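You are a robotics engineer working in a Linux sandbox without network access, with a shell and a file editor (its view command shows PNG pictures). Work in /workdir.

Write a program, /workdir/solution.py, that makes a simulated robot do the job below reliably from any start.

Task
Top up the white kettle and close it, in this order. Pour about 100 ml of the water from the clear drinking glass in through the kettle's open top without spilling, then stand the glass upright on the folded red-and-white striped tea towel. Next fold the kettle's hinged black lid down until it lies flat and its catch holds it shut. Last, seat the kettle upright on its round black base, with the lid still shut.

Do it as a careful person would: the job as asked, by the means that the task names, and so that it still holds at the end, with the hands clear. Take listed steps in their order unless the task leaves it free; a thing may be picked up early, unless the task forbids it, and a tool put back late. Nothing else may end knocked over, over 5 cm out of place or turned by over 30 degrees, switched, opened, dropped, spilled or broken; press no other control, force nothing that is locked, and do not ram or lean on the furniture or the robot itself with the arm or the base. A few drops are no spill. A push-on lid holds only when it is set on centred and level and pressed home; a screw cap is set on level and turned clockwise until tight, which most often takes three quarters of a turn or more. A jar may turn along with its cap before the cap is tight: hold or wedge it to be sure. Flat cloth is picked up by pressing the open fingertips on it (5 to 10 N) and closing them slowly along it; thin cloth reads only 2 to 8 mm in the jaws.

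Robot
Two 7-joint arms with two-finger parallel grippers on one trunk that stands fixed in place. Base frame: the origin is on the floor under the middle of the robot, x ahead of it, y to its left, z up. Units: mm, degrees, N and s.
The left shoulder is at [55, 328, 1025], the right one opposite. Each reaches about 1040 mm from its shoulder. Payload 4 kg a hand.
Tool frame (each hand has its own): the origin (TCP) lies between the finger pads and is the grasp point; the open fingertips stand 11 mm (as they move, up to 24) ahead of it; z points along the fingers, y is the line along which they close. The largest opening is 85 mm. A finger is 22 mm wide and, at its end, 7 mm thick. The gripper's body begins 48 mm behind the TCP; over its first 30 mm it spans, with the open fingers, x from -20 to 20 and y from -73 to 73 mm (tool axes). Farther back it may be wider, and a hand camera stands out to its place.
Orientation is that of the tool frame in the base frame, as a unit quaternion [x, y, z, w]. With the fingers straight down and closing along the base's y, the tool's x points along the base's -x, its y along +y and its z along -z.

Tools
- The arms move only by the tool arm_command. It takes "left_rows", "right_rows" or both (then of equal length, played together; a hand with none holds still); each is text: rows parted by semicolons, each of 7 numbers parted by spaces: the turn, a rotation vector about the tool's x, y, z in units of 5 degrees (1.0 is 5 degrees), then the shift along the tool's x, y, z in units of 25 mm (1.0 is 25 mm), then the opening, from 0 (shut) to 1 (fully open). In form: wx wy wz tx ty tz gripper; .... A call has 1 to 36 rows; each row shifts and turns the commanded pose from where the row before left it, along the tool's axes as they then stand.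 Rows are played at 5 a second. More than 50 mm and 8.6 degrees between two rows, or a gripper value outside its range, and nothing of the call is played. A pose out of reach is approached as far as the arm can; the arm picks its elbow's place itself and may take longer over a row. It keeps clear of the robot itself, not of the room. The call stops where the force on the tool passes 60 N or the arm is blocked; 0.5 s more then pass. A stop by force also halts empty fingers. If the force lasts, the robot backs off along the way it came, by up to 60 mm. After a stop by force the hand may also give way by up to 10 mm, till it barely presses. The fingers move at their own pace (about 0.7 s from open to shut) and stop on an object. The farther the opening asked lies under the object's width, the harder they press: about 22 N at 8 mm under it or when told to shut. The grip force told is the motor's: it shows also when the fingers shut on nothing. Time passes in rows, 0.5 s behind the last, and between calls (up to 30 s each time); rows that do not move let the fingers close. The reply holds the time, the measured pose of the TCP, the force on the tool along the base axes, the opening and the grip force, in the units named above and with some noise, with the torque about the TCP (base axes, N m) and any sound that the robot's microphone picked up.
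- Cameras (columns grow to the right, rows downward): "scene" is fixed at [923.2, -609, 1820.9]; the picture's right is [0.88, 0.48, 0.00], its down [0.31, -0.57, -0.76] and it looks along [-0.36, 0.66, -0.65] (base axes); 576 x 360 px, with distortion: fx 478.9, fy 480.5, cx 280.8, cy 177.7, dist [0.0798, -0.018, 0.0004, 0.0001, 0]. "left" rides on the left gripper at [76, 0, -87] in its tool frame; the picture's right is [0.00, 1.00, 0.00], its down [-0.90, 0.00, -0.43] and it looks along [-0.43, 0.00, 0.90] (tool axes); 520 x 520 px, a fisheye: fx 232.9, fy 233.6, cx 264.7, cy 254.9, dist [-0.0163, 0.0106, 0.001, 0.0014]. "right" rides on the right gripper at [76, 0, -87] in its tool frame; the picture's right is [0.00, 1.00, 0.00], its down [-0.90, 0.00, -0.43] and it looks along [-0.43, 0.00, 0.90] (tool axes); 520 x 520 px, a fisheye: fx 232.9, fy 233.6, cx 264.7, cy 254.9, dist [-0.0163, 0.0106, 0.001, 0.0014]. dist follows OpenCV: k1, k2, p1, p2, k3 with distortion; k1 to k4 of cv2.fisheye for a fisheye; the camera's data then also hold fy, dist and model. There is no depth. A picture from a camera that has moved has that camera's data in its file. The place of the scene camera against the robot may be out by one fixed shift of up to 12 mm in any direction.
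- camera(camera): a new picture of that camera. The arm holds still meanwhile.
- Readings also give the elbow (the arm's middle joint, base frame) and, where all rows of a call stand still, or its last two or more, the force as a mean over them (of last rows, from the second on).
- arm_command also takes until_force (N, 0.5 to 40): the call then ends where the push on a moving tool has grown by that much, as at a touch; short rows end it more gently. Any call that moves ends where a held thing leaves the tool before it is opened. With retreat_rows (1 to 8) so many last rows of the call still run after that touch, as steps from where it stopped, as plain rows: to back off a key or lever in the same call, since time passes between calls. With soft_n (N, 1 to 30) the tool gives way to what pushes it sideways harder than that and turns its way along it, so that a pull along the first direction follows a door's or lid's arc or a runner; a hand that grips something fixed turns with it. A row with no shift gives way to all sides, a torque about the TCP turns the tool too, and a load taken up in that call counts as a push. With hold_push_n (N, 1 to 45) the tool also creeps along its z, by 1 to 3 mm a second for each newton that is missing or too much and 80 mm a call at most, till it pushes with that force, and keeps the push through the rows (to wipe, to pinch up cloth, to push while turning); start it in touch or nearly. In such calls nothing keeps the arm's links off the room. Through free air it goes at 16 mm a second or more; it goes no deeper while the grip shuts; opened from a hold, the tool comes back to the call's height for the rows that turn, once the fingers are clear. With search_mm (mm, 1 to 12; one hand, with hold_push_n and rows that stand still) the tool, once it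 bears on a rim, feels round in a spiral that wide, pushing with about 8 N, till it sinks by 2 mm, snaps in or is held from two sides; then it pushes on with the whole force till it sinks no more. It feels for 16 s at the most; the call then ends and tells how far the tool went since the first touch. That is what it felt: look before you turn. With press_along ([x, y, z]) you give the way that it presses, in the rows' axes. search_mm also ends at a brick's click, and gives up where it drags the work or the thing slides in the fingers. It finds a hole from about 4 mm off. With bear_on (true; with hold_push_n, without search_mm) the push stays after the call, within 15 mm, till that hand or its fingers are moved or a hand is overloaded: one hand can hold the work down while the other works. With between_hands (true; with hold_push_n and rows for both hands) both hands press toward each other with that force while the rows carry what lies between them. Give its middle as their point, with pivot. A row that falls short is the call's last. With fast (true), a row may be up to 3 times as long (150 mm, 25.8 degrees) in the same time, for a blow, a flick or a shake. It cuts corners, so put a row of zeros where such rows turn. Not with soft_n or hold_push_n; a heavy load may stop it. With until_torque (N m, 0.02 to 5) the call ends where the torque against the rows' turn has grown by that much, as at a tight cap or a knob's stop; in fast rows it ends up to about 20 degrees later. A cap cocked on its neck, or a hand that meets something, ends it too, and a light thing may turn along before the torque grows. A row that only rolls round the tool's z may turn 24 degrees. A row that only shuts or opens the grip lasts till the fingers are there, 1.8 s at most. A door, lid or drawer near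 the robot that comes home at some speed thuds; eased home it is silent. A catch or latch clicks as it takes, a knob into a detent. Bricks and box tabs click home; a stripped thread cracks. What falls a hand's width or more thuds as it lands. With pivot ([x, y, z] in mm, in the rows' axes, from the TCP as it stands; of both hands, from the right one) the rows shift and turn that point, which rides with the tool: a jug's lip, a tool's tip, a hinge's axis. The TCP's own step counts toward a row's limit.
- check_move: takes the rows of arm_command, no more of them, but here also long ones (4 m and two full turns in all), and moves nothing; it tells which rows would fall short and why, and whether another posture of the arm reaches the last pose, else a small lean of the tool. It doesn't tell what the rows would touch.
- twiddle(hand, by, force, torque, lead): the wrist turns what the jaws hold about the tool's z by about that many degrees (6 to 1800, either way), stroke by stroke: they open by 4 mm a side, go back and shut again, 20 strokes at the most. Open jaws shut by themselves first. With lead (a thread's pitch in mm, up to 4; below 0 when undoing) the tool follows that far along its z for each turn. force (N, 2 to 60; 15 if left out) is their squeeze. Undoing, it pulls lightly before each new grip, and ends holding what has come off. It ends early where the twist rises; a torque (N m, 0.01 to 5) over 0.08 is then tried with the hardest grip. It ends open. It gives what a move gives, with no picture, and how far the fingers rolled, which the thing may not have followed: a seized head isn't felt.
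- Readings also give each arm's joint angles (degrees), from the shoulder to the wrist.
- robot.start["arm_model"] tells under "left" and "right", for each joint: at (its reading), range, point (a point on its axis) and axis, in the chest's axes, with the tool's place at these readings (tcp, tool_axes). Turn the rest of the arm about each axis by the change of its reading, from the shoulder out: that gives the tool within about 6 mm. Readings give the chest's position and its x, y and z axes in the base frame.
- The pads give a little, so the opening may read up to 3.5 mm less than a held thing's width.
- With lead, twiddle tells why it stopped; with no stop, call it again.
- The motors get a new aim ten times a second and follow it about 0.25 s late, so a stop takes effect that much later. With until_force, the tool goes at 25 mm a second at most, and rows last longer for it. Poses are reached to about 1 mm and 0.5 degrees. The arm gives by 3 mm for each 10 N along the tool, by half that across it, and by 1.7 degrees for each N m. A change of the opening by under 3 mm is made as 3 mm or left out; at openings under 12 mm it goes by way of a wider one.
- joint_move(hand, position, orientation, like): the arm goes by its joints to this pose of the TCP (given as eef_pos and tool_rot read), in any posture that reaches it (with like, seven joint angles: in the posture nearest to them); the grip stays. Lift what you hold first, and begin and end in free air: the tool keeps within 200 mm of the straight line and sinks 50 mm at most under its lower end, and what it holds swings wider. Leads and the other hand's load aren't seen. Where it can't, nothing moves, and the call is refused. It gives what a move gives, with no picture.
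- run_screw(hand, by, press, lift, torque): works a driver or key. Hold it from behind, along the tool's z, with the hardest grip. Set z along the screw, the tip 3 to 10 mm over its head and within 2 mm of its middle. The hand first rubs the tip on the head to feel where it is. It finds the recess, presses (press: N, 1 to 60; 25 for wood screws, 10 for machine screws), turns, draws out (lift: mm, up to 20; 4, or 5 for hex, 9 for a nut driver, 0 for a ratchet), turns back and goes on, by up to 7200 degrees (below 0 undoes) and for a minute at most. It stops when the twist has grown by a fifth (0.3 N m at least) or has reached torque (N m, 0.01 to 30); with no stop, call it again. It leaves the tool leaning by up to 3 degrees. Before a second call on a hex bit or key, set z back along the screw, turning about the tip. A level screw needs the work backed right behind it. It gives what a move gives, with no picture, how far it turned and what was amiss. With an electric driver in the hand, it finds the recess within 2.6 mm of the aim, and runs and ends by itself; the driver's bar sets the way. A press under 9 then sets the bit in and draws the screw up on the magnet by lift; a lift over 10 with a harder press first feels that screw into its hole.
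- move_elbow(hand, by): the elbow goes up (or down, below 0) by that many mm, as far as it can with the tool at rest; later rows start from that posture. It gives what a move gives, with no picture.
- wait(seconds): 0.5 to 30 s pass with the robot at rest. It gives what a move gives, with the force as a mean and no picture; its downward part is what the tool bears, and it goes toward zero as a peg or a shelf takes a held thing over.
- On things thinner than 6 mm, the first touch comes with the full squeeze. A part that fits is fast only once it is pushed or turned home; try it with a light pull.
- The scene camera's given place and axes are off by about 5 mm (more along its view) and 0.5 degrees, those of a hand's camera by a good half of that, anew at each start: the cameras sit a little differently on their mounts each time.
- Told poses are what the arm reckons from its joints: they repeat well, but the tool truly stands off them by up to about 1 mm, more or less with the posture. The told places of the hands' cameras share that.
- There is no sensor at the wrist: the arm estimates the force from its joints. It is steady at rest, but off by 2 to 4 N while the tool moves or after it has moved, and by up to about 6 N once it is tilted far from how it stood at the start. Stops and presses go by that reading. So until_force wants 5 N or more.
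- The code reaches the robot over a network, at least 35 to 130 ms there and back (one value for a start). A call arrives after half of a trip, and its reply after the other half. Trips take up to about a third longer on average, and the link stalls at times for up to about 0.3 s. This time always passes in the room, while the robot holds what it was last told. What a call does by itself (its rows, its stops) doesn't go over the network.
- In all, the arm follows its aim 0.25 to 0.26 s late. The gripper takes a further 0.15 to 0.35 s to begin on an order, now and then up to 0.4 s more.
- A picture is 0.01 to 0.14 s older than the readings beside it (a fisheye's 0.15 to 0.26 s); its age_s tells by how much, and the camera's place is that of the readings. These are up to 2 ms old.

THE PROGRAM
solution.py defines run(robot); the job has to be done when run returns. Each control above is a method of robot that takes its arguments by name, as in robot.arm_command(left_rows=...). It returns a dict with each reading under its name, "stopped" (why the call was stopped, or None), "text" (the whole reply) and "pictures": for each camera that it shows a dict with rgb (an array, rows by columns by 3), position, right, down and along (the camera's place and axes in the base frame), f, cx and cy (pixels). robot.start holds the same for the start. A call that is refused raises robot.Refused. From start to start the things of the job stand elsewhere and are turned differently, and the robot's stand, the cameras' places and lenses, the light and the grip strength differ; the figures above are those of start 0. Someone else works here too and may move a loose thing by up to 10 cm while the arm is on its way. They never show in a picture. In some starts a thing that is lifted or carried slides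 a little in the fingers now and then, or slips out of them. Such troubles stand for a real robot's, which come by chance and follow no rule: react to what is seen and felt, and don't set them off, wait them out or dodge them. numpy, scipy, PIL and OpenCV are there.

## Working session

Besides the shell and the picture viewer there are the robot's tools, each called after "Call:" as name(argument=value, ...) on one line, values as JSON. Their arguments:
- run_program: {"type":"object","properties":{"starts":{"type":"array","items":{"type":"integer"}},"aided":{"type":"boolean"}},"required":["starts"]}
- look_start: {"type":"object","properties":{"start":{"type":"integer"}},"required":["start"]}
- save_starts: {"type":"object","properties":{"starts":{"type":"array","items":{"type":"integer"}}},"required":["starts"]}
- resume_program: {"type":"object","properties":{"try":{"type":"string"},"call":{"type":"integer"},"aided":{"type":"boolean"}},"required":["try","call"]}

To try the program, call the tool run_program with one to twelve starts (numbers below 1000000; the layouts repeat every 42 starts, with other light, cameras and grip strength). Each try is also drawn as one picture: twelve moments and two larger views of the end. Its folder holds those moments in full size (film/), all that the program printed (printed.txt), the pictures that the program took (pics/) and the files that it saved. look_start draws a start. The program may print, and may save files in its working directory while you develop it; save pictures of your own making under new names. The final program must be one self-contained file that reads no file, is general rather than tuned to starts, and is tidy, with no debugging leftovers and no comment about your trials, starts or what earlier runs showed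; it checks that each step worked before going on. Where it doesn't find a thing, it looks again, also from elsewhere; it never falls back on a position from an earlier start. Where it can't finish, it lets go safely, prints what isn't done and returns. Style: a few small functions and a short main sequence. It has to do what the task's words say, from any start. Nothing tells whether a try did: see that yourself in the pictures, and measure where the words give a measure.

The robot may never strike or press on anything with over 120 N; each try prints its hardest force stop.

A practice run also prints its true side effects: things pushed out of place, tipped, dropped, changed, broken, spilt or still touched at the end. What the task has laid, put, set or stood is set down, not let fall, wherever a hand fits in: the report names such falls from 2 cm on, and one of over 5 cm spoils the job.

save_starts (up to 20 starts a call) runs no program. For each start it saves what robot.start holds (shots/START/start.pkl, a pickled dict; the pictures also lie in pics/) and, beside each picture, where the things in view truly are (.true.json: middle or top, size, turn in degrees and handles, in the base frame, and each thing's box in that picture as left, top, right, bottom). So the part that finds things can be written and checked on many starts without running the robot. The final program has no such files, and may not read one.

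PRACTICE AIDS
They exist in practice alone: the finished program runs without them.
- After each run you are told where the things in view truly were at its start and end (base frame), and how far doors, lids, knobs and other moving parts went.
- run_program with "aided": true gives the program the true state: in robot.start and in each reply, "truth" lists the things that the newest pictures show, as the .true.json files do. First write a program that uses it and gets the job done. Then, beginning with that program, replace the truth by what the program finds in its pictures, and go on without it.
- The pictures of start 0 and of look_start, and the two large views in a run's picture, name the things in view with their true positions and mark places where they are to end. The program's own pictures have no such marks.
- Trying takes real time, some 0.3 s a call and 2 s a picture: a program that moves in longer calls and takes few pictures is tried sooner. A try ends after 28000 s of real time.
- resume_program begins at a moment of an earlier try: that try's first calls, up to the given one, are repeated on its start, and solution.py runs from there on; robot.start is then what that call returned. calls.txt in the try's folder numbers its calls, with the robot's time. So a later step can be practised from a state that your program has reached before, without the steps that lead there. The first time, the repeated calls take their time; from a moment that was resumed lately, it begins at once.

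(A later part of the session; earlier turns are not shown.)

```bash
cd /workdir/dev; cat p3.py
```

```text
# ---------------------------------------------------------------- the things

GLASS_TOP, GLASS_RADIUS = 92.0, 39.0
KETTLE_TOP, MOUTH_RADIUS = 196.0, 61.0
HINGE, LID_OPEN = np.array([63.0, 0.0, 199.0]), 82.0
HANDLE = line([(66, 0, 178), (108, 0, 178), (126, 0, 158), (126, 0, 55), (108, 0, 35), (78, 0, 35)])
TOWEL_TOP, BASE_FLOOR, BASE_TOP, BASE_RADIUS = 17.0, 17.0, 23.0, 89.5
STAR = 11 * np.vstack([np.eye(3), -np.eye(3)])


def lid_frame(angle):
    """The lid's frame in the kettle's; it lies along -x from the hinge."""
    return pose(HINGE, (0, angle, 0))


def lid_shape(angle):
    lid = lathe((61, 0), (20, 12), (12, 28)) - [61, 0, 0]
    return placed(lid_frame(angle), lid[lid[:, 0] > -110])


MAST, COLUMN = line([(-30, 0, 900), (-30, 0, 1600)], 25), lathe((80, -150), (80, 60), step=30)
SWITCH = line([(78, 0, 20), (115, 0, 20)]) @ pose(turn=59 * UP)[:3, :3]
SHAPES = {"kettle": np.vstack([lathe((78, 0), (78, 20), (MOUTH_RADIUS, KETTLE_TOP)),
                               line([(-64, 0, 165), (-81, 0, KETTLE_TOP)]),
                               (np.vstack([HANDLE, SWITCH])[:, None] + STAR).reshape(-1, 3)]),
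          "glass": lathe((34, 0), (GLASS_RADIUS + 1, GLASS_TOP)),
          "towel": grid(np.arange(-80, 81, 16), np.arange(-80, 81, 16), [TOWEL_TOP]).reshape(-1, 3),
          "base": lathe((BASE_RADIUS, 0), (BASE_RADIUS, BASE_TOP)),
          "bottle": lathe((31, 0), (31, 130), (18, 165), (18, 188)),
          "tin": lathe((37, 0), (37, 82))}


class World(dict):
    """The pose of each thing by its name, with the walls, the robot's resting parts and the lid's angle."""

    def __init__(self, walls, own_body, tiles=None):
        self.walls, self.own_body, self.tiles = walls, own_body, tiles
        self.lid_angle, self.found, self.done_with = LID_OPEN, {}, ()
        self.fill, self.to_keep, self.allowance = 0, None, 9.5

    def shape(self, name):
        return np.vstack([SHAPES[name], lid_shape(self.lid_angle)]) if name == "kettle" else SHAPES[name]

    @property
    def off_centre(self):
        return np.hypot(*(self["kettle"] - self["base"])[:2, 3])

    @property
    def over_base(self):
        return self.off_centre < 100

    @property
    def misfit(self):
        """How badly the kettle sits: a tilted one is not centred by the dish, so each degree counts as a mm."""
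        return self.off_centre + tilt_of(self["kettle"])

    @property
    def seated(self):
        return self.misfit < self.allowance

    def resting(self, name, place):
        """The pose of a thing that stands under the place; the kettle may stand in its base or on the rim."""
        off_centre = self.but(kettle=place).off_centre if name == "kettle" else np.inf
        return pose(np.interp(off_centre, [10, 30, 90, 165], [BASE_FLOOR, BASE_TOP, BASE_TOP, 0]) * UP) @ standing(place)

    def but(self, **poses):
        """A copy in which the named things stand elsewhere."""
        other = copy.copy(self)
        other.update(poses)
        return other


# ---------------------------------------------------------------- planning

ENOUGH, LEAST = 25.0, 5.0
SHOULDER_TORQUE = 35.3
LEANS = np.array([0, 20, -20, 40, -40, 60, -60, 80, -80])


def hand_spheres(opening):
    half = opening / 2
    paired = np.array([(0, half + 4, 8, 10), (0, half + 5, -12, 11), (0, half + 10, -35, 15),
                       (0, 30 + 0.55 * half, -62, 21), (0, 14, -105, 36), (50, 22, -162, 28)])
    single = [(0, 0, -70, 22), (76, 0, -97, 26), (0, 0, -140, 40), (0, 0, -180, 40), (0, 0, -220, 40),
              (0, 0, -260, 42), (0, 0, -HAND, 55)]
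    return np.vstack([paired, paired * [1, -1, 1, 1], single])


class Room:
    """Tells by how many mm a way keeps clear of the things, the walls and the ends of the arm's reach and strength."""

    def __init__(self, arm, world, without=(), held=None, opening=OPEN):
        self.arm, self.walls, self.spheres = arm, world.walls, hand_spheres(opening)
        name, grip = held or (None, None)
        self.kettle_in_hand = grip[:3, 3] if name == "kettle" else None
        if held and name not in without:
            load = placed(grip, world.shape(name)[::5 if name == "glass" else 13])
            self.spheres = np.vstack([self.spheres, np.c_[load, np.zeros(len(load))]])
        self.things = cKDTree(np.vstack([world.own_body] + [
            placed(world[other], world.shape(other)) for other in world if other not in (name, *without)]))

    def clearance(self, points):
        walls = np.min(self.walls[1] - points @ self.walls[0].T, -1, initial=np.inf)
        return np.min([self.things.query(points, distance_upper_bound=110)[0], walls], 0)

    def strength(self, poses, elbows):
        """The torque that the second joint has to spare with the kettle, as a margin; low down a sag does little harm."""
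        if self.kettle_in_hand is None:
            return np.inf
        foot = placed(poses, self.kettle_in_hand[None])
        arms = [(point - self.arm.shoulder)[..., :2] for point in (elbows, wrist_of(poses)[:, None], poses[:, None, :3, 3], foot)]
        moment = sum(weight * arm for weight, arm in zip((19.5, 19.4, 10.4, 15.0), arms)) / 1000
        spare = SHOULDER_TORQUE - np.sum(moment * unit(arms[0]), -1)
        return np.where(foot[..., 2] > WORKTOP + LOW, LEAST + 20 * spare, ENOUGH + 1.5 * spare)

    def margins(self, poses, leans, by_rows=False):
        """The margin at each pose for each lean. In rows the elbow drifts with the wrist, most if that is straight."""
        wrists = wrist_of(poses)[:, None]
        span = np.linalg.norm(wrists - self.arm.shoulder, axis=-1)
        reach = np.minimum(UPPER_ARM + FOREARM - span, span - 250) + 0 * leans
        if reach.min() < -10:
            return reach
        elbows = self.arm.elbow_for(wrists, leans[..., None])
        bend = np.degrees(np.arccos(np.sum(unit(wrists - elbows) * poses[:, None, :3, 2], -1).clip(-1, 1)))
        limb = np.concatenate([np.linspace(wrists, elbows, 5)[1:], [elbows + by_rows * (wrists - wrists[0])]])
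        limb = np.minimum(self.clearance(limb), limb[..., 2] - WORKTOP) - np.reshape([45, 45, 50, 65, 65], (-1, 1, 1))
        centres = placed(poses, self.spheres[:, :3])
        hand = np.minimum(self.clearance(centres), centres[..., 2] - WORKTOP + 15) - self.spheres[:, 3]
        wrist = np.minimum(2 * (115 - bend), 8 + bend if by_rows else np.inf)
        return np.min(np.broadcast_arrays(reach, wrist, limb.min(0), hand.min(1, keepdims=True),
                                          self.strength(poses, elbows)), 0)

    def scores(self, plan):
        """The plan's least margin for each lean of the elbow."""
        return self.margins(blend(plan, 25, 12), LEANS, by_rows=True).min(0)

    def best_score(self, plans):
        best = -np.inf
        for plan in plans.values():
            if best < ENOUGH:
                best = max(best, self.scores(plan).max())
        return min(best, ENOUGH)

    def detours(self, start, goal):
        """States above and around the ends and the middle of a way."""
        middle = blend([start[0], goal[0]], np.inf, np.inf, 2)[1]
        for place, lean, up in itertools.product((start[0], middle, goal[0]), {start[1], goal[1]}, (0, 80, 170, 270)):
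            ahead, out = (heading(bearing(way)) for way in (place[:3, 2], place[:3, 3] - self.arm.shoulder))
            for shift in (0 * out, -110 * ahead, -200 * out, 130 * out):
                yield pose(shift + up * UP) @ place, lean
        for place, swing, up in itertools.product((start, goal), (-40, 40), (0, 170)):
            yield pose(up * UP) @ place[0], place[1] + swing

    def leg(self, start, end):
        """The close poses from one (pose, lean) state to another, with their leans and margins."""
        poses = blend([start[0], end[0]], 25, 5, abs(end[1] - start[1]) / 5)
        leans = np.linspace(start[1], end[1], len(poses))[:, None]
        return poses, leans, self.margins(poses, leans)

    def route(self, start, joints, plan, lean):
        """The shortest and clearest legs to a plan's start, after which the joints can follow it; None if there are none."""
        arm, goal = self.arm, (plan[0], lean)
        least = min(LEAST, *(self.leg(end, end)[2].min() - 3 for end in (start, goal)))
        states = [start, goal] + [via for via in self.detours(start, goal) if self.leg(via, via)[2].min() > LEAST]
        places = np.array([np.r_[place[:3, 3], wrist_of(place), 3 * lean] for place, lean in states])
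        lengths = np.linalg.norm(places[:, None] - places, axis=2) + 60 * (1 - np.eye(len(states)))
        queue, reached, best = [], {}, (np.inf, None)

        def branch(here, cost, joints, legs):
            for there in set(range(1, len(states))) - {here}:
                estimate = cost + lengths[here, there] + lengths[there, 1]
                heapq.heappush(queue, (estimate, len(queue), id(legs), cost, here, there, joints, legs))

        branch(0, 0, joints, [])
        for _ in range(600):
            if not queue or queue[0][0] > 0.8 * best[0]:
                break
            *_, cost, here, there, joints, legs = heapq.heappop(queue)
            poses, leans, margins = self.leg(states[here], states[there])
            postures = arm.postures(poses, leans, joints)
            cost += lengths[here, there] * (1 + np.mean(np.maximum(2 * ENOUGH - margins, 0) ** 2) / 400)
            node = (there, *np.sign(postures[-1, [1, 5]]))
            if margins.min() > least and arm.allows(postures) and cost < reached.get(node, np.inf):
                reached[node], legs = cost, legs + [(poses[1:], postures[1:])]
                branch(there, cost, postures[-1], legs)
                if there == 1 and cost < best[0] and self.suits(plan, lean, postures[-1]):
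                    best = cost, legs
        return best[1]

    def suits(self, plan, lean, joints):
        """Whether the joints can follow the plan. An open, level hand needs its wrist bent upward, to turn its load later."""
        picking = self.arm.opening == OPEN and plan[0][2, 2] > -0.52 and len(plan) > 1
        return not (picking and joints[5] > 0) and self.arm.allows(self.arm.postures(blend(plan, 25, 5), lean, joints))


def ranked(room, plans, start):
    """The keys and leans of the plans that are clear and suit the joints; the clearest and nearest come first."""
    choices, tried = [], []
    for key, plan in plans.items():
        mm, degrees = apart(start, plan[0])
        for lean, score in zip(LEANS, room.scores(plan)):
            if score > LEAST:
                effort = mm / 150 + degrees / 30 + abs(lean) / 40
                choices.append((min(score, ENOUGH) * (1 - effort / 40) + min(score, 1.5 * ENOUGH) / 10, key, lean))
    for _, key, lean in sorted(choices, key=lambda choice: -choice[0]):
        joints = room.arm.postures(plans[key][0][None], lean, np.zeros(7))[0]
        flipped = joints - [0, 0, 0, 0, np.copysign(180, joints[4]), 2 * joints[5], np.copysign(180, joints[6])]
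        if tried.count(key) < 2 and (room.suits(plans[key], lean, joints) or room.suits(plans[key], lean, flipped)):
            tried.append(key)
            yield key, lean


YAWS = range(-180, 180, 10)
CAMERA = np.array([76.0, 0.0, -87.0])
PINCH_OPENING, HOOK_OPENING = 38.0, 60.0
GLASS_GRIPS = {15: (55, 6), 30: (32, 5)}


def glass_grip(pitch):
    """The glass's pose in the tool; a steeper hand takes it nearer to its rim."""
    under_rim, short = GLASS_GRIPS[pitch]
    return np.linalg.inv(tool((-short, 0, GLASS_TOP - under_rim), 0, pitch))


def kettle_grip(side):
    """The kettle's pose in the tool: one finger hooks under the handle's bend, the other backs its bar."""
    return np.linalg.inv(tool((125.5, 14 * side, 121), 90 * side, 10, 50 * side))


def hanging_grip(side):
    """The kettle's pose in the tool once its weight has drawn it along the finger."""
    return kettle_grip(side) @ pose((-5, 9 * side, 4), (side, 3, 2 * side))


def nose_up(place):
    """The tool's pose for carrying: tipped up a little, the hooked kettle swings toward the hand and not off its tips."""
    return turned(place, 4 * unit(np.cross(place[:3, 2], UP)), place[:3, 3])


def view_plans(world, point, load=None):
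    """Poses that look at the point past the kettle; a load stays upright."""
    if load:
        views = [pose(point + 150 * UP - 230 * heading(yaw), yaw * UP) @ np.linalg.inv(load[1]) for yaw in YAWS]
    else:
        views = [tool(point + rise * UP - back * heading(yaw), yaw, pitch)
                 for yaw in YAWS for pitch, back, rise in ((30, 230, 160), (35, 150, 130), (60, 60, 170))]
    spheres = blockers(world, "glass")
    spheres = spheres * (np.linalg.norm((spheres[:, :3] - point)[:, :2], axis=1).min(initial=np.inf) > 40)
    return {key: [view] for key, view in enumerate(views) if not hidden(placed(view, CAMERA[None]), point, spheres)}


def take_plans(world, grip):
    plans = {}
    for yaw in YAWS:
        grasp = pose(world["glass"][:3, 3], yaw * UP) @ np.linalg.inv(grip)
        plans[yaw] = [pose(-80 * heading(yaw) + 10 * UP) @ grasp, grasp, pose(50 * UP) @ grasp]
    return plans


def pouring(world, grip, yaw, side, tilt):
    """The tool's pose with the glass tilted sideways and its lip just past the mouth's middle."""
    toward = heading(yaw + 90 * side)
    height = KETTLE_TOP + np.interp(tilt, [0, 35, 60], [125, 98, 72])
    lip = world["kettle"][:3, 3] + 10 * toward + height * UP
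    upright = pose(lip - GLASS_RADIUS * toward - GLASS_TOP * UP, yaw * UP)
    return turned(upright, tilt * np.cross(UP, toward), lip) @ np.linalg.inv(grip)


def pour_plans(world, grip):
    plans = {}
    for yaw, side in itertools.product(YAWS, (1, -1)):
        tilts = [pouring(world, grip, yaw, side, tilt) for tilt in (0, 25, 50, 77)]
        plans[yaw, side] = [pose(-110 * heading(yaw) + 10 * UP) @ tilts[0], *tilts]
    return plans


def stand_plans(world, grip):
    plans = {}
    for yaw in YAWS:
        down = pose(world["towel"][:3, 3] + TOWEL_TOP * UP, yaw * UP) @ np.linalg.inv(grip)
        back = -heading(yaw)
        plans[yaw] = [pose(80 * back + 90 * UP) @ down, pose(20 * UP) @ down, down, pose(75 * back + 20 * UP) @ down]
    return plans


def pinch_plans(world, goal):
    """Pinch the kettle's handle or rim, where the hand clears the lid, and slide the kettle to the goal."""
    kettle, hand, lid = world["kettle"], hand_spheres(PINCH_OPENING), cKDTree(lid_shape(world.lid_angle))
    pinches = [tool((120, 0, 165), 180, pitch) for pitch in (20, 40)]
    pinches += [tool((105, 0, 176), yaw, pitch) for yaw, pitch in ((180, 70), (0, 70), (0, 50))]
    for spot, side, pitch in itertools.product((-135, -115, -95, -75, 75, 95, 115, 135), (90, -90), (45, 60, 80)):
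        pinches.append(tool(54 * heading(spot) + 5 * heading(spot + side) + (KETTLE_TOP - 12) * UP, spot + side, pitch))
    ways = [(pose(60 * UP) @ pinch, pinch) for pinch in pinches]
    if apart(kettle, goal)[0] < 20:
        bars = [tool((126, 0, 100), yaw, pitch) for pitch in (10, 30) for yaw in range(80, 281, 25)]
        ways += [(bar @ pose(-60 * UP), bar @ pose(5 * UP)) for bar in bars]
    plans = {}
    for key, (ready, pinch) in enumerate(ways):
        if np.min(lid.query(placed(blend([ready, pinch], 10, 90), hand[:, :3]))[0] - hand[:, 3]) > 8:
            plans[key] = [kettle @ ready, *blend([kettle, goal], 25, 10) @ pinch, goal @ ready]
    return plans


def lid_plans(world):
    """From the side, the shut fingertips follow the back of the lid down, beside its knob."""
    plans = {}
    for side, yaw, pitch in itertools.product((1, -1), (70, 90, 110, 135, 160), (25, 35, 50)):
        def pushing(angle, gap):
            tip = lid_frame(angle) @ [-86, -28 * side, gap, 1]
            return world["kettle"] @ tool(tip[:3], yaw * side, pitch) @ pose(-18 * UP)

        ready = pushing(LID_OPEN, 42)
        arc = [pushing(angle, 18) for angle in np.linspace(LID_OPEN, 12, 7)]
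        plans[side, yaw, pitch] = [ready @ pose(-90 * UP), ready, *arc, pushing(0, 18), pushing(0, 78)]
    return plans


def draw_plans(world, pull):
    """The shut fingertips press on the base's dish and draw it along."""
    plans = {}
    for yaw, pitch in itertools.product(YAWS, (35, 50)):
        press = tool(world["base"][:3, 3] + pull + BASE_FLOOR * UP, yaw, pitch) @ pose((11, 0, -21))
        plans[yaw, pitch] = [pose(shift) @ press for shift in (60 * UP, -7 * UP, pull - 7 * UP, pull + 60 * UP)]
    return plans


def hook_plan(world, side):
    """The kettle is lifted clear of the cord, unless it is over its base already."""
    hooked = world["kettle"] @ np.linalg.inv(kettle_grip(side))
    low = pose(-14 * UP) @ hooked
    return [low @ pose(-70 * UP), low, hooked] + [nose_up(pose(95 * UP) @ hooked)] * int(not world.over_base)


def seating(world, grip, yaw):
    """The pose of the tool, pointing along yaw, with the kettle in the base's dish."""
    hand = np.linalg.inv(grip)
    return pose(world["base"][:3, 3] + BASE_FLOOR * UP, (yaw - bearing(hand[:3, 2])) * UP) @ hand


def seat_plans(arm, world, grip, short):
    """Come down short of a base that is too far off for the arm's strength, and go on just over its rim."""
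    inward = short * heading(bearing(arm.shoulder - world["base"][:3, 3]))
    shifts = [pose(shift) for shift in (inward + 85 * UP, inward + 14 * UP, 14 * UP, 0 * UP)]
    ways = {yaw: shifts @ seating(world, grip, yaw) for yaw in range(-180, 180, 5)}
    return {yaw: [nose_up(way[0]), *way[1:]] for yaw, way in ways.items()}


def from_afar(plans):
    """The plans that lead somewhere, begun 100 mm farther back."""
    return {key: [pose(100 * unit((plan[0] - plan[1])[:3, 3])) @ plan[0], *plan] for key, plan in plans.items() if plan[1:]}


def seat_score(arm, world, grip):
    """How well the kettle can be seated with that grip, and how far short of the base it then comes down."""
    room = Room(arm, world, ("base",), ("kettle", grip), HOOK_OPENING)
    scores = {short: room.best_score(seat_plans(arm, world, grip, short)) for short in (0, 15, 30, 45, 60)}
    return max((min(score, 20) - short / 2 - 50 * (score < 3 * LEAST), short) for short, score in scores.items())


def hook_score(arm, world, side):
    return Room(arm, world, ("kettle",), ("kettle", kettle_grip(side))).best_score({side: hook_plan(world, side)})


def lid_score(arm, world):
    return Room(arm, world, ("kettle",), opening=0).best_score(lid_plans(world)) if world.lid_angle else ENOUGH


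def pour_score(arm, world, pitch):
    grip = glass_grip(pitch)
    return Room(arm, world, (), ("glass", grip), 76).best_score(pour_plans(world, grip))


def glass_score(arm, world, pitch):
    """How well the glass can be taken and stood with the hand at that pitch."""
    room, grip = Room(arm, world, ("glass", "towel")), glass_grip(pitch)
    return min(room.best_score(take_plans(world, grip)), room.best_score(stand_plans(world, grip)))


def can_slide(arm, world, stages):
    """Whether the kettle keeps clear of the other things on its way, and can be pinched for each stroke."""
    room = Room(arm, world, ("kettle",), opening=PINCH_OPENING)
    clear = room.clearance(placed(blend(stages, 15, 8), SHAPES["kettle"])).min(1)
    return clear.min() > min(clear[0] - 2, 10) and all(
        room.best_score(pinch_plans(world.but(kettle=start), end)) > 2 * LEAST for start, end in zip(stages, stages[1:]))


def next_stroke(arm, world, score):
    """The first stroke toward the place where the kettle scores best, for the least turning and drawing nearer."""
    kettle = world["kettle"]
    best, stroke, inward = score(world), None, (arm.shoulder - kettle[:3, 3]) * [1, 1, 0]
    pulls = [pull for pull in (0, 60, 120, 180) if not pull or np.linalg.norm(inward) - pull > 600]
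    for cost, turn, pull in sorted((4 + abs(turn) / 25 + pull / 30, turn, pull)
                                   for turn in range(-165, 166, 15) for pull in pulls if turn or pull):
        drawn, spun = pose(pull * unit(inward)) @ kettle, kettle @ pose(turn=turn * UP)
        goal = drawn @ pose(turn=turn * UP)
        if ENOUGH - cost > best and (value := score(world.but(kettle=goal)) - cost) > best:
            ways = ([kettle, drawn, goal], [kettle, spun, goal]) if turn and pull else ([kettle, goal],)
            for degrees, way in itertools.product((61, 31), ways):
                if can_slide(arm, world, stages := blend(way, 75, degrees)):
                    best, stroke = value, np.linalg.inv(kettle) @ stages[1]
                    break
    return stroke
```

```bash
cd /workdir/dev; cat p2c.py p2d.py devw.py aid.py
```

```text
# ---------------------------------------------------------------- finding the things
# An edge is three rows: a point, the way from it to the brighter side, and the surface's normal. It shows
# where the view grazes that surface; a border between colours has a zero normal and shows from all sides.

def round_edges(profile, bright=1, step=6):
    """The outline of a round surface; the profile gives radius, height and the normal's rise."""
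    return np.vstack([np.stack([ring(r, z, 48), -bright * normals, normals], 1) for r, z, rise in line(profile, step)
                      for normals in [ring(*heading(rise)[:2], 48)]])


def border(points, toward_bright):
    return np.stack(np.broadcast_arrays(points, toward_bright, 0.0), 1)


def bar_edges(curve, radius):
    """The outline of a dark bar that bends in the xz plane."""
    across = np.cross(unit(np.gradient(curve, axis=0)), [0, 1, 0])
    normals = np.vstack([x * across + [0, y, 0] for x, y, _ in ring(1, 0, 48)])
    return np.stack([np.tile(curve, (48, 1)) + radius * normals, normals, normals], 1)


def moved(transform, edges):
    return edges @ transform[:3, :3].T + np.outer([1, 0, 0], transform[:3, 3])


# For each thing: its traits in a picture, how much they vary, and the outline of what has these traits.
LOOKS = {"kettle": ((0.6, -0.09, 0.05, 0.05), (0.3, 0.06, 0.05, 0.2),
                    [(75, 13.5, -70), (78.5, 20, 0), (77.5, 45, 3), (74, 80, 6), (62, 188, 6)]),
         "towel": ((0, 0.5, 0.03, 0), (9, 0.25, 0.1, 9), [(88, 14, -80), (88, 16, 80)]),
         "base": ((-0.5, -0.07, 0.07, 0.1), (0.18, 0.04, 0.03, 0.2), [(88, 0, -80), (89.5, 2, 0), (89, 21, 0), (87, 23, 80)]),
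         "bottle": ((0.55, -0.33, 0.13, 0), (0.4, 0.1, 0.06, 9), [(30, 0, -80), (31, 3, 0), (31, 135, 0), (18, 165, 80)]),
         "tin": ((-0.1, -0.22, -0.12, 0), (0.4, 0.08, 0.07, 9), [(36, 0, -80), (37, 3, 0), (37, 72, 0)]),
         "glass": ((0.07, -0.08, 0.04, 0.45), (0.14, 0.03, 0.025, 0.2), [(32, 3, -80), (34, 6, 0), (37, 58, 0), (36, 60, 80)])}
ROUND = ("glass", "base")
BY_CHANCE = 0.08
LEAST_CONTRAST = {"kettle": 0.17, "towel": 0.45, "base": 0.12, "glass": 0.07}


def kettle_edges(lid_angle):
    lid = round_edges([(57.5, -3, -90), (58.5, -1, 0), (57.5, 1, 55), (35, 7, 75), (15, 10, 85)], -1)
    handle = line([(70, 0, 180), (100, 0, 180), (117, 0, 173), (124, 0, 156), (128.5, 0, 71), (120, 0, 51),
                   (100, 0, 42), (85, 0, 42)], 5)
    out = ring(1, 0, 72)
    mouth = out * np.interp(out[:, :1], [-1, -0.97, -0.87], [71, 63, 55.5]) + KETTLE_TOP * UP
    gauge = line([(77.5, 0, 40), (74, 0, 80), (67, 0, 143)], 4)
    return np.vstack([round_edges(LOOKS["kettle"][2], step=4), border(mouth, out), bar_edges(handle, 10.3),
                      moved(lid_frame(lid_angle) @ pose((-61.5, 0, 0)), lid[lid[:, 0, 0] > -44]),
                      *(moved(pose(turn=(9.6 * side - 102) * UP), border(gauge, (0, side, 0))) for side in (1, -1))])


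def colour_edges(name):
    """The edges of what has the thing's colour; the tin has it only on its label."""
    outline = round_edges(LOOKS[name][2])
    return np.vstack([outline, border(ring(37, 75, 48), -UP)]) if name == "tin" else outline


def exact_edges(name, lid_angle):
    """The edges by which a thing is placed exactly, each kind under the name of the image that shows it."""
    if name == "kettle":
        return {"light": kettle_edges(lid_angle)}
    if name == "towel":
        hem = line([(79, -72, 6), (79, 72, 6)], 9)
        return {"red_or_white": np.vstack([moved(pose(turn=yaw * UP), border(hem, (-depth, 0, 0)))
                                           for yaw in (0, 90, 180, 270) for depth in (2, 4, 6)])}
    outline = LOOKS[name][2]
    if name == "glass":
        dark = round_edges([(38.4 + 1.4 * x, GLASS_TOP + 1.4 * y, bearing((x, y)) % 360) for x, y, _ in ring(1, 0, 12)], -1)
    else:
        dark = np.vstack([round_edges(outline, -1), border(ring(87, BASE_TOP, 48), ring(1, 0, 48))])
    return {"light": dark, "coolness": round_edges(outline, 2.2)}


def blockers(world, fitted):
    """Spheres inside the kettle and the glass, which hide what lies behind them."""
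    lid = placed(lid_frame(world.lid_angle), np.vstack([ring(38, 4, 9), ring(12, 4, 3)]) - [60, 0, 0])
    foot = np.insert(ring(70, 8, 30 * (fitted == "base")), 3, 12, axis=1)
    inside = {"kettle": np.vstack([[(0, 0, 45, 72), (0, 0, 75, 71), (0, 0, 105, 68), (0, 0, 136, 60)], foot,
                                   np.insert(HANDLE[::2], 3, 8, axis=1), np.insert(lid, 3, 12, axis=1)]),
              "glass": np.array([(0, 0, 20, 33), (0, 0, 45, 35)]) * (fitted != "glass")}
    return np.vstack([NO_SPHERES] + [carried(world[name], inside[name]) for name in inside if name in world])


def likeness(picture, name):
    """How much each place of the picture looks like the thing, from 0 to 1."""
    traits, spread, _ = LOOKS[name]
    return cv2.blur(np.exp(-np.sum(((picture.traits - traits) / spread) ** 2, 2) / 2), (5, 5)) / 2


def small_moves(axes, sizes, about=np.zeros(3)):
    """All moves with these sizes in mm along the axes 0 to 2, and at 100 mm from the axes 3 to 5 about those."""
    moves = np.array(list(itertools.product(sizes, repeat=len(axes)))) @ np.eye(6)[list(axes)]
    return np.array([pose(about + move[:3], 0.57 * move[3:]) for move in moves]) @ pose(-about)


class Fit:
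    """Tells how well poses of a thing lay its edges on those in the pictures; a rough fit goes by its colour."""

    def __init__(self, pictures, world, name, rough=False):
        self.name, self.world = name, world
        if rough:
            self.layers = [(colour_edges(name), picture, likeness(picture, name)) for picture in pictures]
        else:
            self.layers = [(edges, picture, getattr(picture, kind))
                           for kind, edges in exact_edges(name, world.lid_angle).items() for picture in pictures]

    def in_view(self, place):
        """The layers, each with only those edges that show of a thing at the place. Of the kettle's in line, one counts."""
        spheres = blockers(self.world.but(**{self.name: place}), self.name)
        for edges, picture, image in self.layers:
            points, _, normals = moved(place, edges).swapaxes(0, 1)
            rays = unit(points - picture.eye)
            shown = np.flatnonzero(np.abs(np.sum(rays * normals, 1)) < 0.065)
            if self.name == "kettle":
                cells = np.round(rays[shown] * np.linalg.norm(place[:3, 3] - picture.eye) / 2) @ [1e8, 1e4, 1]
                shown = shown[np.unique(cells, return_index=True)[1]]
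            shown = shown[picture.sees(points[shown], spheres)]
            if len(shown):
                yield edges[shown], picture, image

    def scores(self, start, moves, blur):
        """The contrast along the edges in view, for each of the small moves in the thing's own frame."""
        total = np.zeros(len(moves))
        for edges, picture, image in self.in_view(start):
            pixel = np.linalg.norm(placed(start, edges[:, 0]) - picture.eye, axis=1, keepdims=True) / picture.data["f"]
            across = np.hypot(blur, pixel) * edges[:, 1]
            bright, dark = (picture.sample(image, placed(start @ moves, edges[:, 0] + side * across)) for side in (1, -1))
            total += np.sum(np.tanh(2 * (bright - dark)) - BY_CHANCE, 1)
        return total

    def due(self, place):
        """The least score that a thing at the place would have."""
        return LEAST_CONTRAST[self.name] * sum(len(edges) for edges, _, _ in self.in_view(place))

    def best(self, start, moves, blur, anchor=None):
        """The best score and pose of the moves; each mm from the anchor costs a point, or less for the faint base."""
        scores, places = self.scores(start, moves, blur), start @ moves
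        if anchor is not None:
            scores -= np.linalg.norm((places - anchor) * [70, 70, 70, 1], axis=(1, 2)) * (0.4 if self.name == "base" else 1)
        return scores.max(), places[scores.argmax()]

    def refine(self, start):
        """Climb to the best pose near the start; gives its score too. Only a kettle in the air or on its base may tilt."""
        if self.name == "base":
            start = self.best(start, small_moves((0, 1), np.arange(-24, 25, 2)), 1.5, start)[1]
        free = self.name == "kettle" and start[2, 3] > WORKTOP + 3
        place, axes = start, range(6) if free else (0, 1) if self.name in ROUND else (0, 1, 5)
        for step in (4, 2, 1, 0.5):
            moves = small_moves(axes, [0, step, -step], free * np.array([50, 0, 130]))
            for _ in range(5):
                (score, place), last = self.best(place, moves, max(0.7 * step, 1), start), place
                if np.allclose(place, last):
                    break
        return score, place

    def settle(self, start):
        """The best score and pose of a standing thing within some 20 mm of the start, turned any way."""
        step = 1.5 if self.name == "glass" else 4
        place = self.best(start, small_moves((0, 1), np.arange(-21, 22, step)), 0.7 * step)[1]
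        if self.name in ROUND:
            return self.refine(place)
        moves = small_moves((0, 1), (0, 4, -4))
        turns = best_first(self.best(place @ pose(turn=yaw * UP), moves, 3) for yaw in np.arange(0, 360, 3.75))
        return best_first(self.refine(place) for _, place in turns[:3])[0]


def best_first(found):
    return sorted(found, key=lambda scored: -scored[0])


def candidates(pictures, world, name, tiles, count):
    """The places on the tiles, squares of 60 mm, where the outline of the thing's colour shows best."""
    fit, moves = Fit(pictures, world, name, rough=True), small_moves((0, 1), np.arange(-25, 26, 10))
    blur, found = 0.27 * LOOKS[name][2][1][0], []
    for score, place in best_first(fit.best(pose(tile), moves, blur) for tile in tiles):
        if len(found) < count and all(apart(place, other)[0] > 3 * blur for _, other in found):
            found.append((score, place))
    return found


# ---------------------------------------------------------------- keeping track

SEEN = {"kettle": 90, "towel": 60, "base": 18, "bottle": 45, "tin": 30, "glass": 30}
BYSTANDERS = ("bottle", "tin")
NEARBY = grid(*[np.arange(-120, 121, 60)] * 2, [0]).reshape(-1, 3)


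def search(pictures, world, name, tiles, *guesses):
    """The scores and poses, best first, of a standing thing on the tiles or near the guesses; a bystander's are rough."""
    found = candidates(pictures, world, name, tiles, 8 if name == "glass" else 3)
    if name in BYSTANDERS:
        return found
    return best_first(map(Fit(pictures, world, name).settle, [*guesses, *(place for _, place in found)]))


def is_free(world, place):
    """Whether no bystander, which might be taken for another thing, stands there."""
    return all(apart(place, world[name])[0] > 45 for name in BYSTANDERS if name in world)


def discover(pictures, world):
    """Place the things by these pictures, a bystander even if little of it shows. Tells whether all were plain."""
    plain = True
    for name, least in SEEN.items():
        score, place = search(pictures, world, name, world.tiles)[0]
        plain &= score > least
        if score > (2 if name in BYSTANDERS else least):
            world[name] = place
    return plain


def follow_up(pictures, world, name):
    """The pose of a thing at its known place or, if it fits clearly better there, nearby; None if it does not show.

    The kettle's round body fits at any turn, so even a fair score leaves its pose in doubt.
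    """
    fit = Fit(pictures, world, name)
    score, place = fit.refine(world[name])
    due = fit.due(place) * (1 if name == "kettle" else 0.6)
    found = [(score, place if score > max(SEEN[name] / 2, due) else None)]
    if score < (2.5 * due if name == "kettle" else due - SEEN[name] / 6):
        guesses = [pose(shift) @ place for shift in 0.7 * NEARBY] if name in ROUND else [place]
        tiles = [world.resting(name, pose(shift) @ place)[:3, 3] for shift in NEARBY]
        for score, other in search(pictures, world, name, tiles, *guesses):
            mm, degrees = apart(place, other)
            if score > max(SEEN[name], fit.due(other)) and is_free(world, other):
                found.append((score - SEEN[name] * (30 + mm + degrees / 2 * (name == "kettle")) / 120, other))
    return best_first(found)[0][1]


def displacement(name, before, after):
    """How far a thing has moved; the turn only counts for the kettle, at its handle."""
    mm, degrees = apart(before, after)
    return max(mm, 2 * degrees * (name == "kettle"))


def spot_bystander(pictures, world, name):
    """Place a bystander anew if it shows clearly better than at its known place."""
    known = [world[name][:3, 3]] if name in world else []
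    score, place = search(pictures, world, name, known + NEARBY if known else world.tiles)[0]
    if score > SEEN[name] and (not known or score > 1.4 * search(pictures, world, name, known)[0][0]):
        world[name] = place


def read_lid(pictures, world):
    """The lid's angle, open or shut; it takes clear signs to change the last one."""
    def score(angle):
        trial = world.but()
        trial.lid_angle = angle
        return Fit(pictures, trial, "kettle").best(world["kettle"], np.eye(4)[None], 2)[0] + 20 * (angle == world.lid_angle)

    return max((0, LID_OPEN), key=score)


def fit_rim(picture, glass):
    """The pose of the held glass, which may have slid along its axis, from the dark line of its rim."""
    lines = np.tanh(3 * cv2.morphologyEx(picture.light, cv2.MORPH_BLACKHAT, np.ones((11, 11))))
    lines, rim = cv2.GaussianBlur(lines, (0, 0), 1), ring(38.3, GLASS_TOP, 120)
    slides = np.array([pose(shift) for shift in itertools.product(range(-7, 8), range(-3, 4), range(-45, 26))])
    for moves in (slides, *[small_moves((0, 1, 2, 4), np.arange(-1, 1.1, 0.5), GLASS_TOP * UP)] * 3):
        places = glass @ moves
        glass = places[picture.sample(lines, placed(places, rim)).sum(1).argmax()]
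    return glass


def fit_hooked(fit, kettle):
    """The pose of the hooked kettle, which may have swung about its handle."""
    def swung(yaw):
        return kettle @ turned(np.eye(4), (-3 * np.sign(yaw), 0, yaw), np.array([118, 0, 168]))

    shifts = small_moves((0, 1, 2), np.arange(-24, 25, 8))
    far = best_first(fit.best(swung(yaw), shifts, 5) for yaw in (20, -20, 35, -35))[0][1]
    return best_first(fit.refine(guess) for guess in (kettle, swung(7), swung(-7), far))[0][1]


BOWL = np.array([(31.5, 8.0), (37.2, GLASS_TOP)])
CAPACITY = 333.0
VOLUMES = np.arange(5.0, 300.0)
LIP_HEAD = 3.5


def volume_under(glass, levels):
    """The ml that the glass holds up to each level."""
    radii, heights = np.linspace(*BOWL, 85).T
    dry = glass[2, 3] + heights * glass[2, 2] - np.reshape(levels, (-1, 1))
    dry = np.clip(dry / np.hypot(radii * np.hypot(*glass[2, :2]), 0.6), -1, 1)
    return CAPACITY * np.average(np.arccos(dry) - dry * np.sqrt(1 - dry ** 2), 1, radii ** 2) / np.pi


def tilt_to_keep(volume):
    """The tilt at which that much stays in the glass; the flow ends with the water a little over the lip."""
    tilts = np.arange(90, 20, -2)
    kept = [volume_under(pose(turn=(0, tilt, 0)) @ pose(-BOWL[1, 0] * heading(0) - GLASS_TOP * UP), LIP_HEAD)[0]
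            for tilt in tilts]
    return np.interp(volume, kept, tilts)


def fill_scores(picture, glass):
    """For each volume, how well the far edge of its surface shows; the water is darker and cooler than the air."""
    low, high = (placed(glass, ring(radius, height, 96)) for radius, height in BOWL)
    levels = np.arange(low[:, 2].min(), high[:, 2].min(), 0.25)
    part = (levels[:, None] - low[:, 2]) / (high - low)[:, 2]
    shore, up = low + part[..., None] * (high - low), 1.3 * unit(high - low)
    far = np.sum(unit(shore - picture.eye) * unit(high - high.mean(0)), -1) > 0.25
    contrast = sum(np.tanh(3 * (picture.sample(image, shore + up) - picture.sample(image, shore - up)))
                   for image in (picture.light, -picture.coolness))
    return np.interp(VOLUMES, volume_under(glass, levels), np.sum(contrast * (far & (0 < part) & (part < 0.93)), 1))


def track_load(arm, world, pictures):
    """Correct the held thing's place in the hand; a look at the glass also tells of its fill."""
    arm.check()
    name, grip = arm.load
    if name == "glass":
        world[name] = fit_rim(pictures[0], arm.pose @ arm.first_grip)
        world.fill = world.fill + fill_scores(pictures[0], world[name])
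    else:
        world[name] = fit_hooked(Fit(pictures, world, name), arm.pose @ grip)
    arm.load = name, np.linalg.inv(arm.pose) @ world[name]


def observe(arm, world, target=None):
    """Look, and correct the places of the load, the target and whatever has been moved. Tells if the target showed."""
    pictures, shown = arm.look(), False
    if arm.load:
        track_load(arm, world, pictures)
    for name in LEAST_CONTRAST:
        if name == target or name not in (arm.holding, *world.done_with):
            place = follow_up(pictures, world, name)
            if place is not None and (name == target or displacement(name, world[name], place) > 20):
                world[name] = place
                shown |= name == target
    for name in BYSTANDERS:
        spot_bystander(pictures, world, name)
    if shown and target == "kettle":
        world.lid_angle = read_lid(pictures, world)
    return shown
# dev helpers: true world of a saved start
def true_poses(T):
    W={}
    if 'kettle' in T:
        k=T['kettle']; c=np.array(k['centre'][:2]+[0.])-33*heading(k['yaw']); c[2]=k['foot_top_z'][0] if k['tilt']==0 else k['centre'][2]-98
        W['kettle']=pose(c,k['yaw']*UP); lid=T.get('kettle lid')
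        if k['tilt'] and lid and lid['centre'][2]-k['centre'][2]<115:
            d=(np.array(lid['centre'])-k['centre'])@W['kettle'][:3,:3]; ty=np.degrees(np.arctan2(d[0],d[2])-np.arctan2(4.7-33,101)); tx=-np.degrees(np.arctan2(d[1],101))
            K=pose(k['centre'],k['yaw']*UP)@pose(turn=(tx,ty,0)); W['kettle']=K@pose((-33,0,-98))
    for a,b in (('glass','drinking glass'),('towel','folded tea towel'),('base','kettle base'),('bottle','bottle of washing-up liquid'),('tin','empty condensed milk tin')):
        if b in T:
            t=T[b]; c=t.get('centre') or t['top']; W[a]=pose(list(c[:2])+[c[2]-46 if a=='glass' else WORKTOP],t['yaw']*UP*(a=='towel'))
    return W
def idle_points(arm):
    tool_pose,points=arm.chain(arm.joints)
    spine=line([*points[1:],tool_pose[:3,3]],25)
    return np.vstack([spine[:,None]+5.5*STAR,MAST[:,None]+4*STAR]).reshape(-1,3)

# ---- dev harness: logging, and comparing perception with the truth
import pickle,sys,traceback,time
np.set_printoptions(precision=1,suppress=True,linewidth=200)
LOG=[]; TRACE=[]; TRUTH={}; META={}; FRESH=set()
class Proxy:
    def __init__(s,robot): s._r=robot; s.start=robot.start; s.Refused=robot.Refused; s.n=0; s.last=robot.start; s.note(robot.start)
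    def note(s,r):
        for t in r.get('truth',[]): TRUTH.setdefault(t['name'],{}).update(t); FRESH.add(t['name'])
    def __getattr__(s,name):
        def call(**k):
            try: r=getattr(s._r,name)(**k); s.n+=1
            except s.Refused as e: print(' REFUSED',str(e)[:200],np.array(k.get('like',0)),end=''); raise
            if name=='camera':
                if k['camera']!='scene': FRESH.clear()
                s.note(r); st=[f.name for f in traceback.extract_stack()]
                LOG.append(dict(where=[x for x in st if x in globals() and x not in('run','look','_real','_observe')],n=s.n,cam=k['camera'],pic=r['pictures'][k['camera']],truth=r.get('truth'),all=copy.deepcopy(TRUTH),last={a:b for a,b in s.last.items() if a not in('pictures','truth')}))
            elif name!='check_move':
                s.last=r; TRACE.append((s.n,name,{a:b for a,b in r.items() if a not in('pictures','truth')}))
                if 'heard' in r['text']: print(' [%d'%s.n,[l for l in r['text'].split('\n') if 'heard' in l][0][7:40]+']',end='')
            return r
        return call
LIMIT={'kettle':5,'glass':5,'base':6,'towel':22,'bottle':20,'tin':20}
def compare(world,names):
    W=true_poses(TRUTH)
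    for n in names:
        if n in W and n in world:
            e,a=np.hypot(*(world[n]-W[n])[:2,3]),apart(world[n],W[n])[1]
            if e>LIMIT[n] or (n=='kettle' and a>4): print(' ERR%d %s %.0f'%(len(LOG)-2,n[:2],e)+('/%.0f'%a if n=='kettle' else ''),end='')
_observe=observe
def observe(arm,world,target=None):
    before=world.but(); load=arm.load; shown=_observe(arm,world,target)
    for l in LOG[-2:]: l.update(name=target,load=load,before=(dict(before),before.lid_angle),after=(dict(world),world.lid_angle),grip=arm.load)
    if target and not shown: print(' UNSEEN%d'%(len(LOG)-2),target[:2],end='')
    moved_=[n for n in before if n!=arm.holding and apart(before[n],world[n])[0]>15]
    for n in moved_: print(' MOVED%d %s %.0f'%(len(LOG)-2,n[:2],apart(before[n],world[n])[0]),end='')
    if before.lid_angle!=world.lid_angle: print(' LID%.0f'%world.lid_angle,end='')
    if TRUTH: compare(world,{target,*moved_,arm.holding if not arm.hooks or world['kettle'][2,3]<960 else None})
    return shown
_survey=survey
def survey(robot):
    arm,world=_survey(robot); META.update(hand=arm.hand,walls=world.walls,cameras=arm.cameras,idle=world.own_body,world=dict(world),tiles=world.tiles,middle=worktop_middle(Picture(robot.start["pictures"]["scene"])))
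    n,d=world.walls; print('%s w%d'%(arm.hand[0],len(d)),end='')
    if len(d)==2:
        for nm,ex in(('bottle',(551,98)),('tin',(452,76))):
            if nm not in world or np.abs(d-n@world[nm][:3,3]-ex).max()>20: print(' ODD',nm,nm in world and d-n@world[nm][:3,3],end='')
    compare(world,['kettle','glass','base','towel']); return arm,world
_real=run
def run(robot):
    t=time.process_time()
    try: _real(Proxy(robot))
    except Exception as e: print(' FAILED',repr(e)[:130],[(f.name,f.lineno) for f in traceback.extract_tb(sys.exc_info()[2])][2:][-4:],end='')
    if 'kettle base' in TRUTH:
        W=true_poses(TRUTH); print(' END',(W['kettle']-W['base'])[:2,3],'z',TRUTH['kettle']['centre'][2]-1025,'tilt',TRUTH['kettle']['tilt'],end='')
    print(' cpu%.0f'%(time.process_time()-t))
    META['trace']=TRACE; META['start']={k:v for k,v in robot.start.items()}
    pickle.dump((META,LOG),open('log.pkl','wb'))
```

```bash
cd /workdir/dev; for f in p1 p2a p2b p3 p2c p2d p4; do cp $f.py ${f}_c13.py; done
cat ed.py
```

```text
def sub(f,*pairs):
    s=open(f).read()
    for a,b in zip(pairs[::2],pairs[1::2]):
        assert s.count(a)==1,(f,s.count(a),a); s=s.replace(a,b)
    open(f,'w').write(s)
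def cut(f,a,b,new):
    s=open(f).read(); i=s.index(a); j=s.index(b,i+1) if b else len(s); open(f,'w').write(s[:i]+new+s[j:])
```

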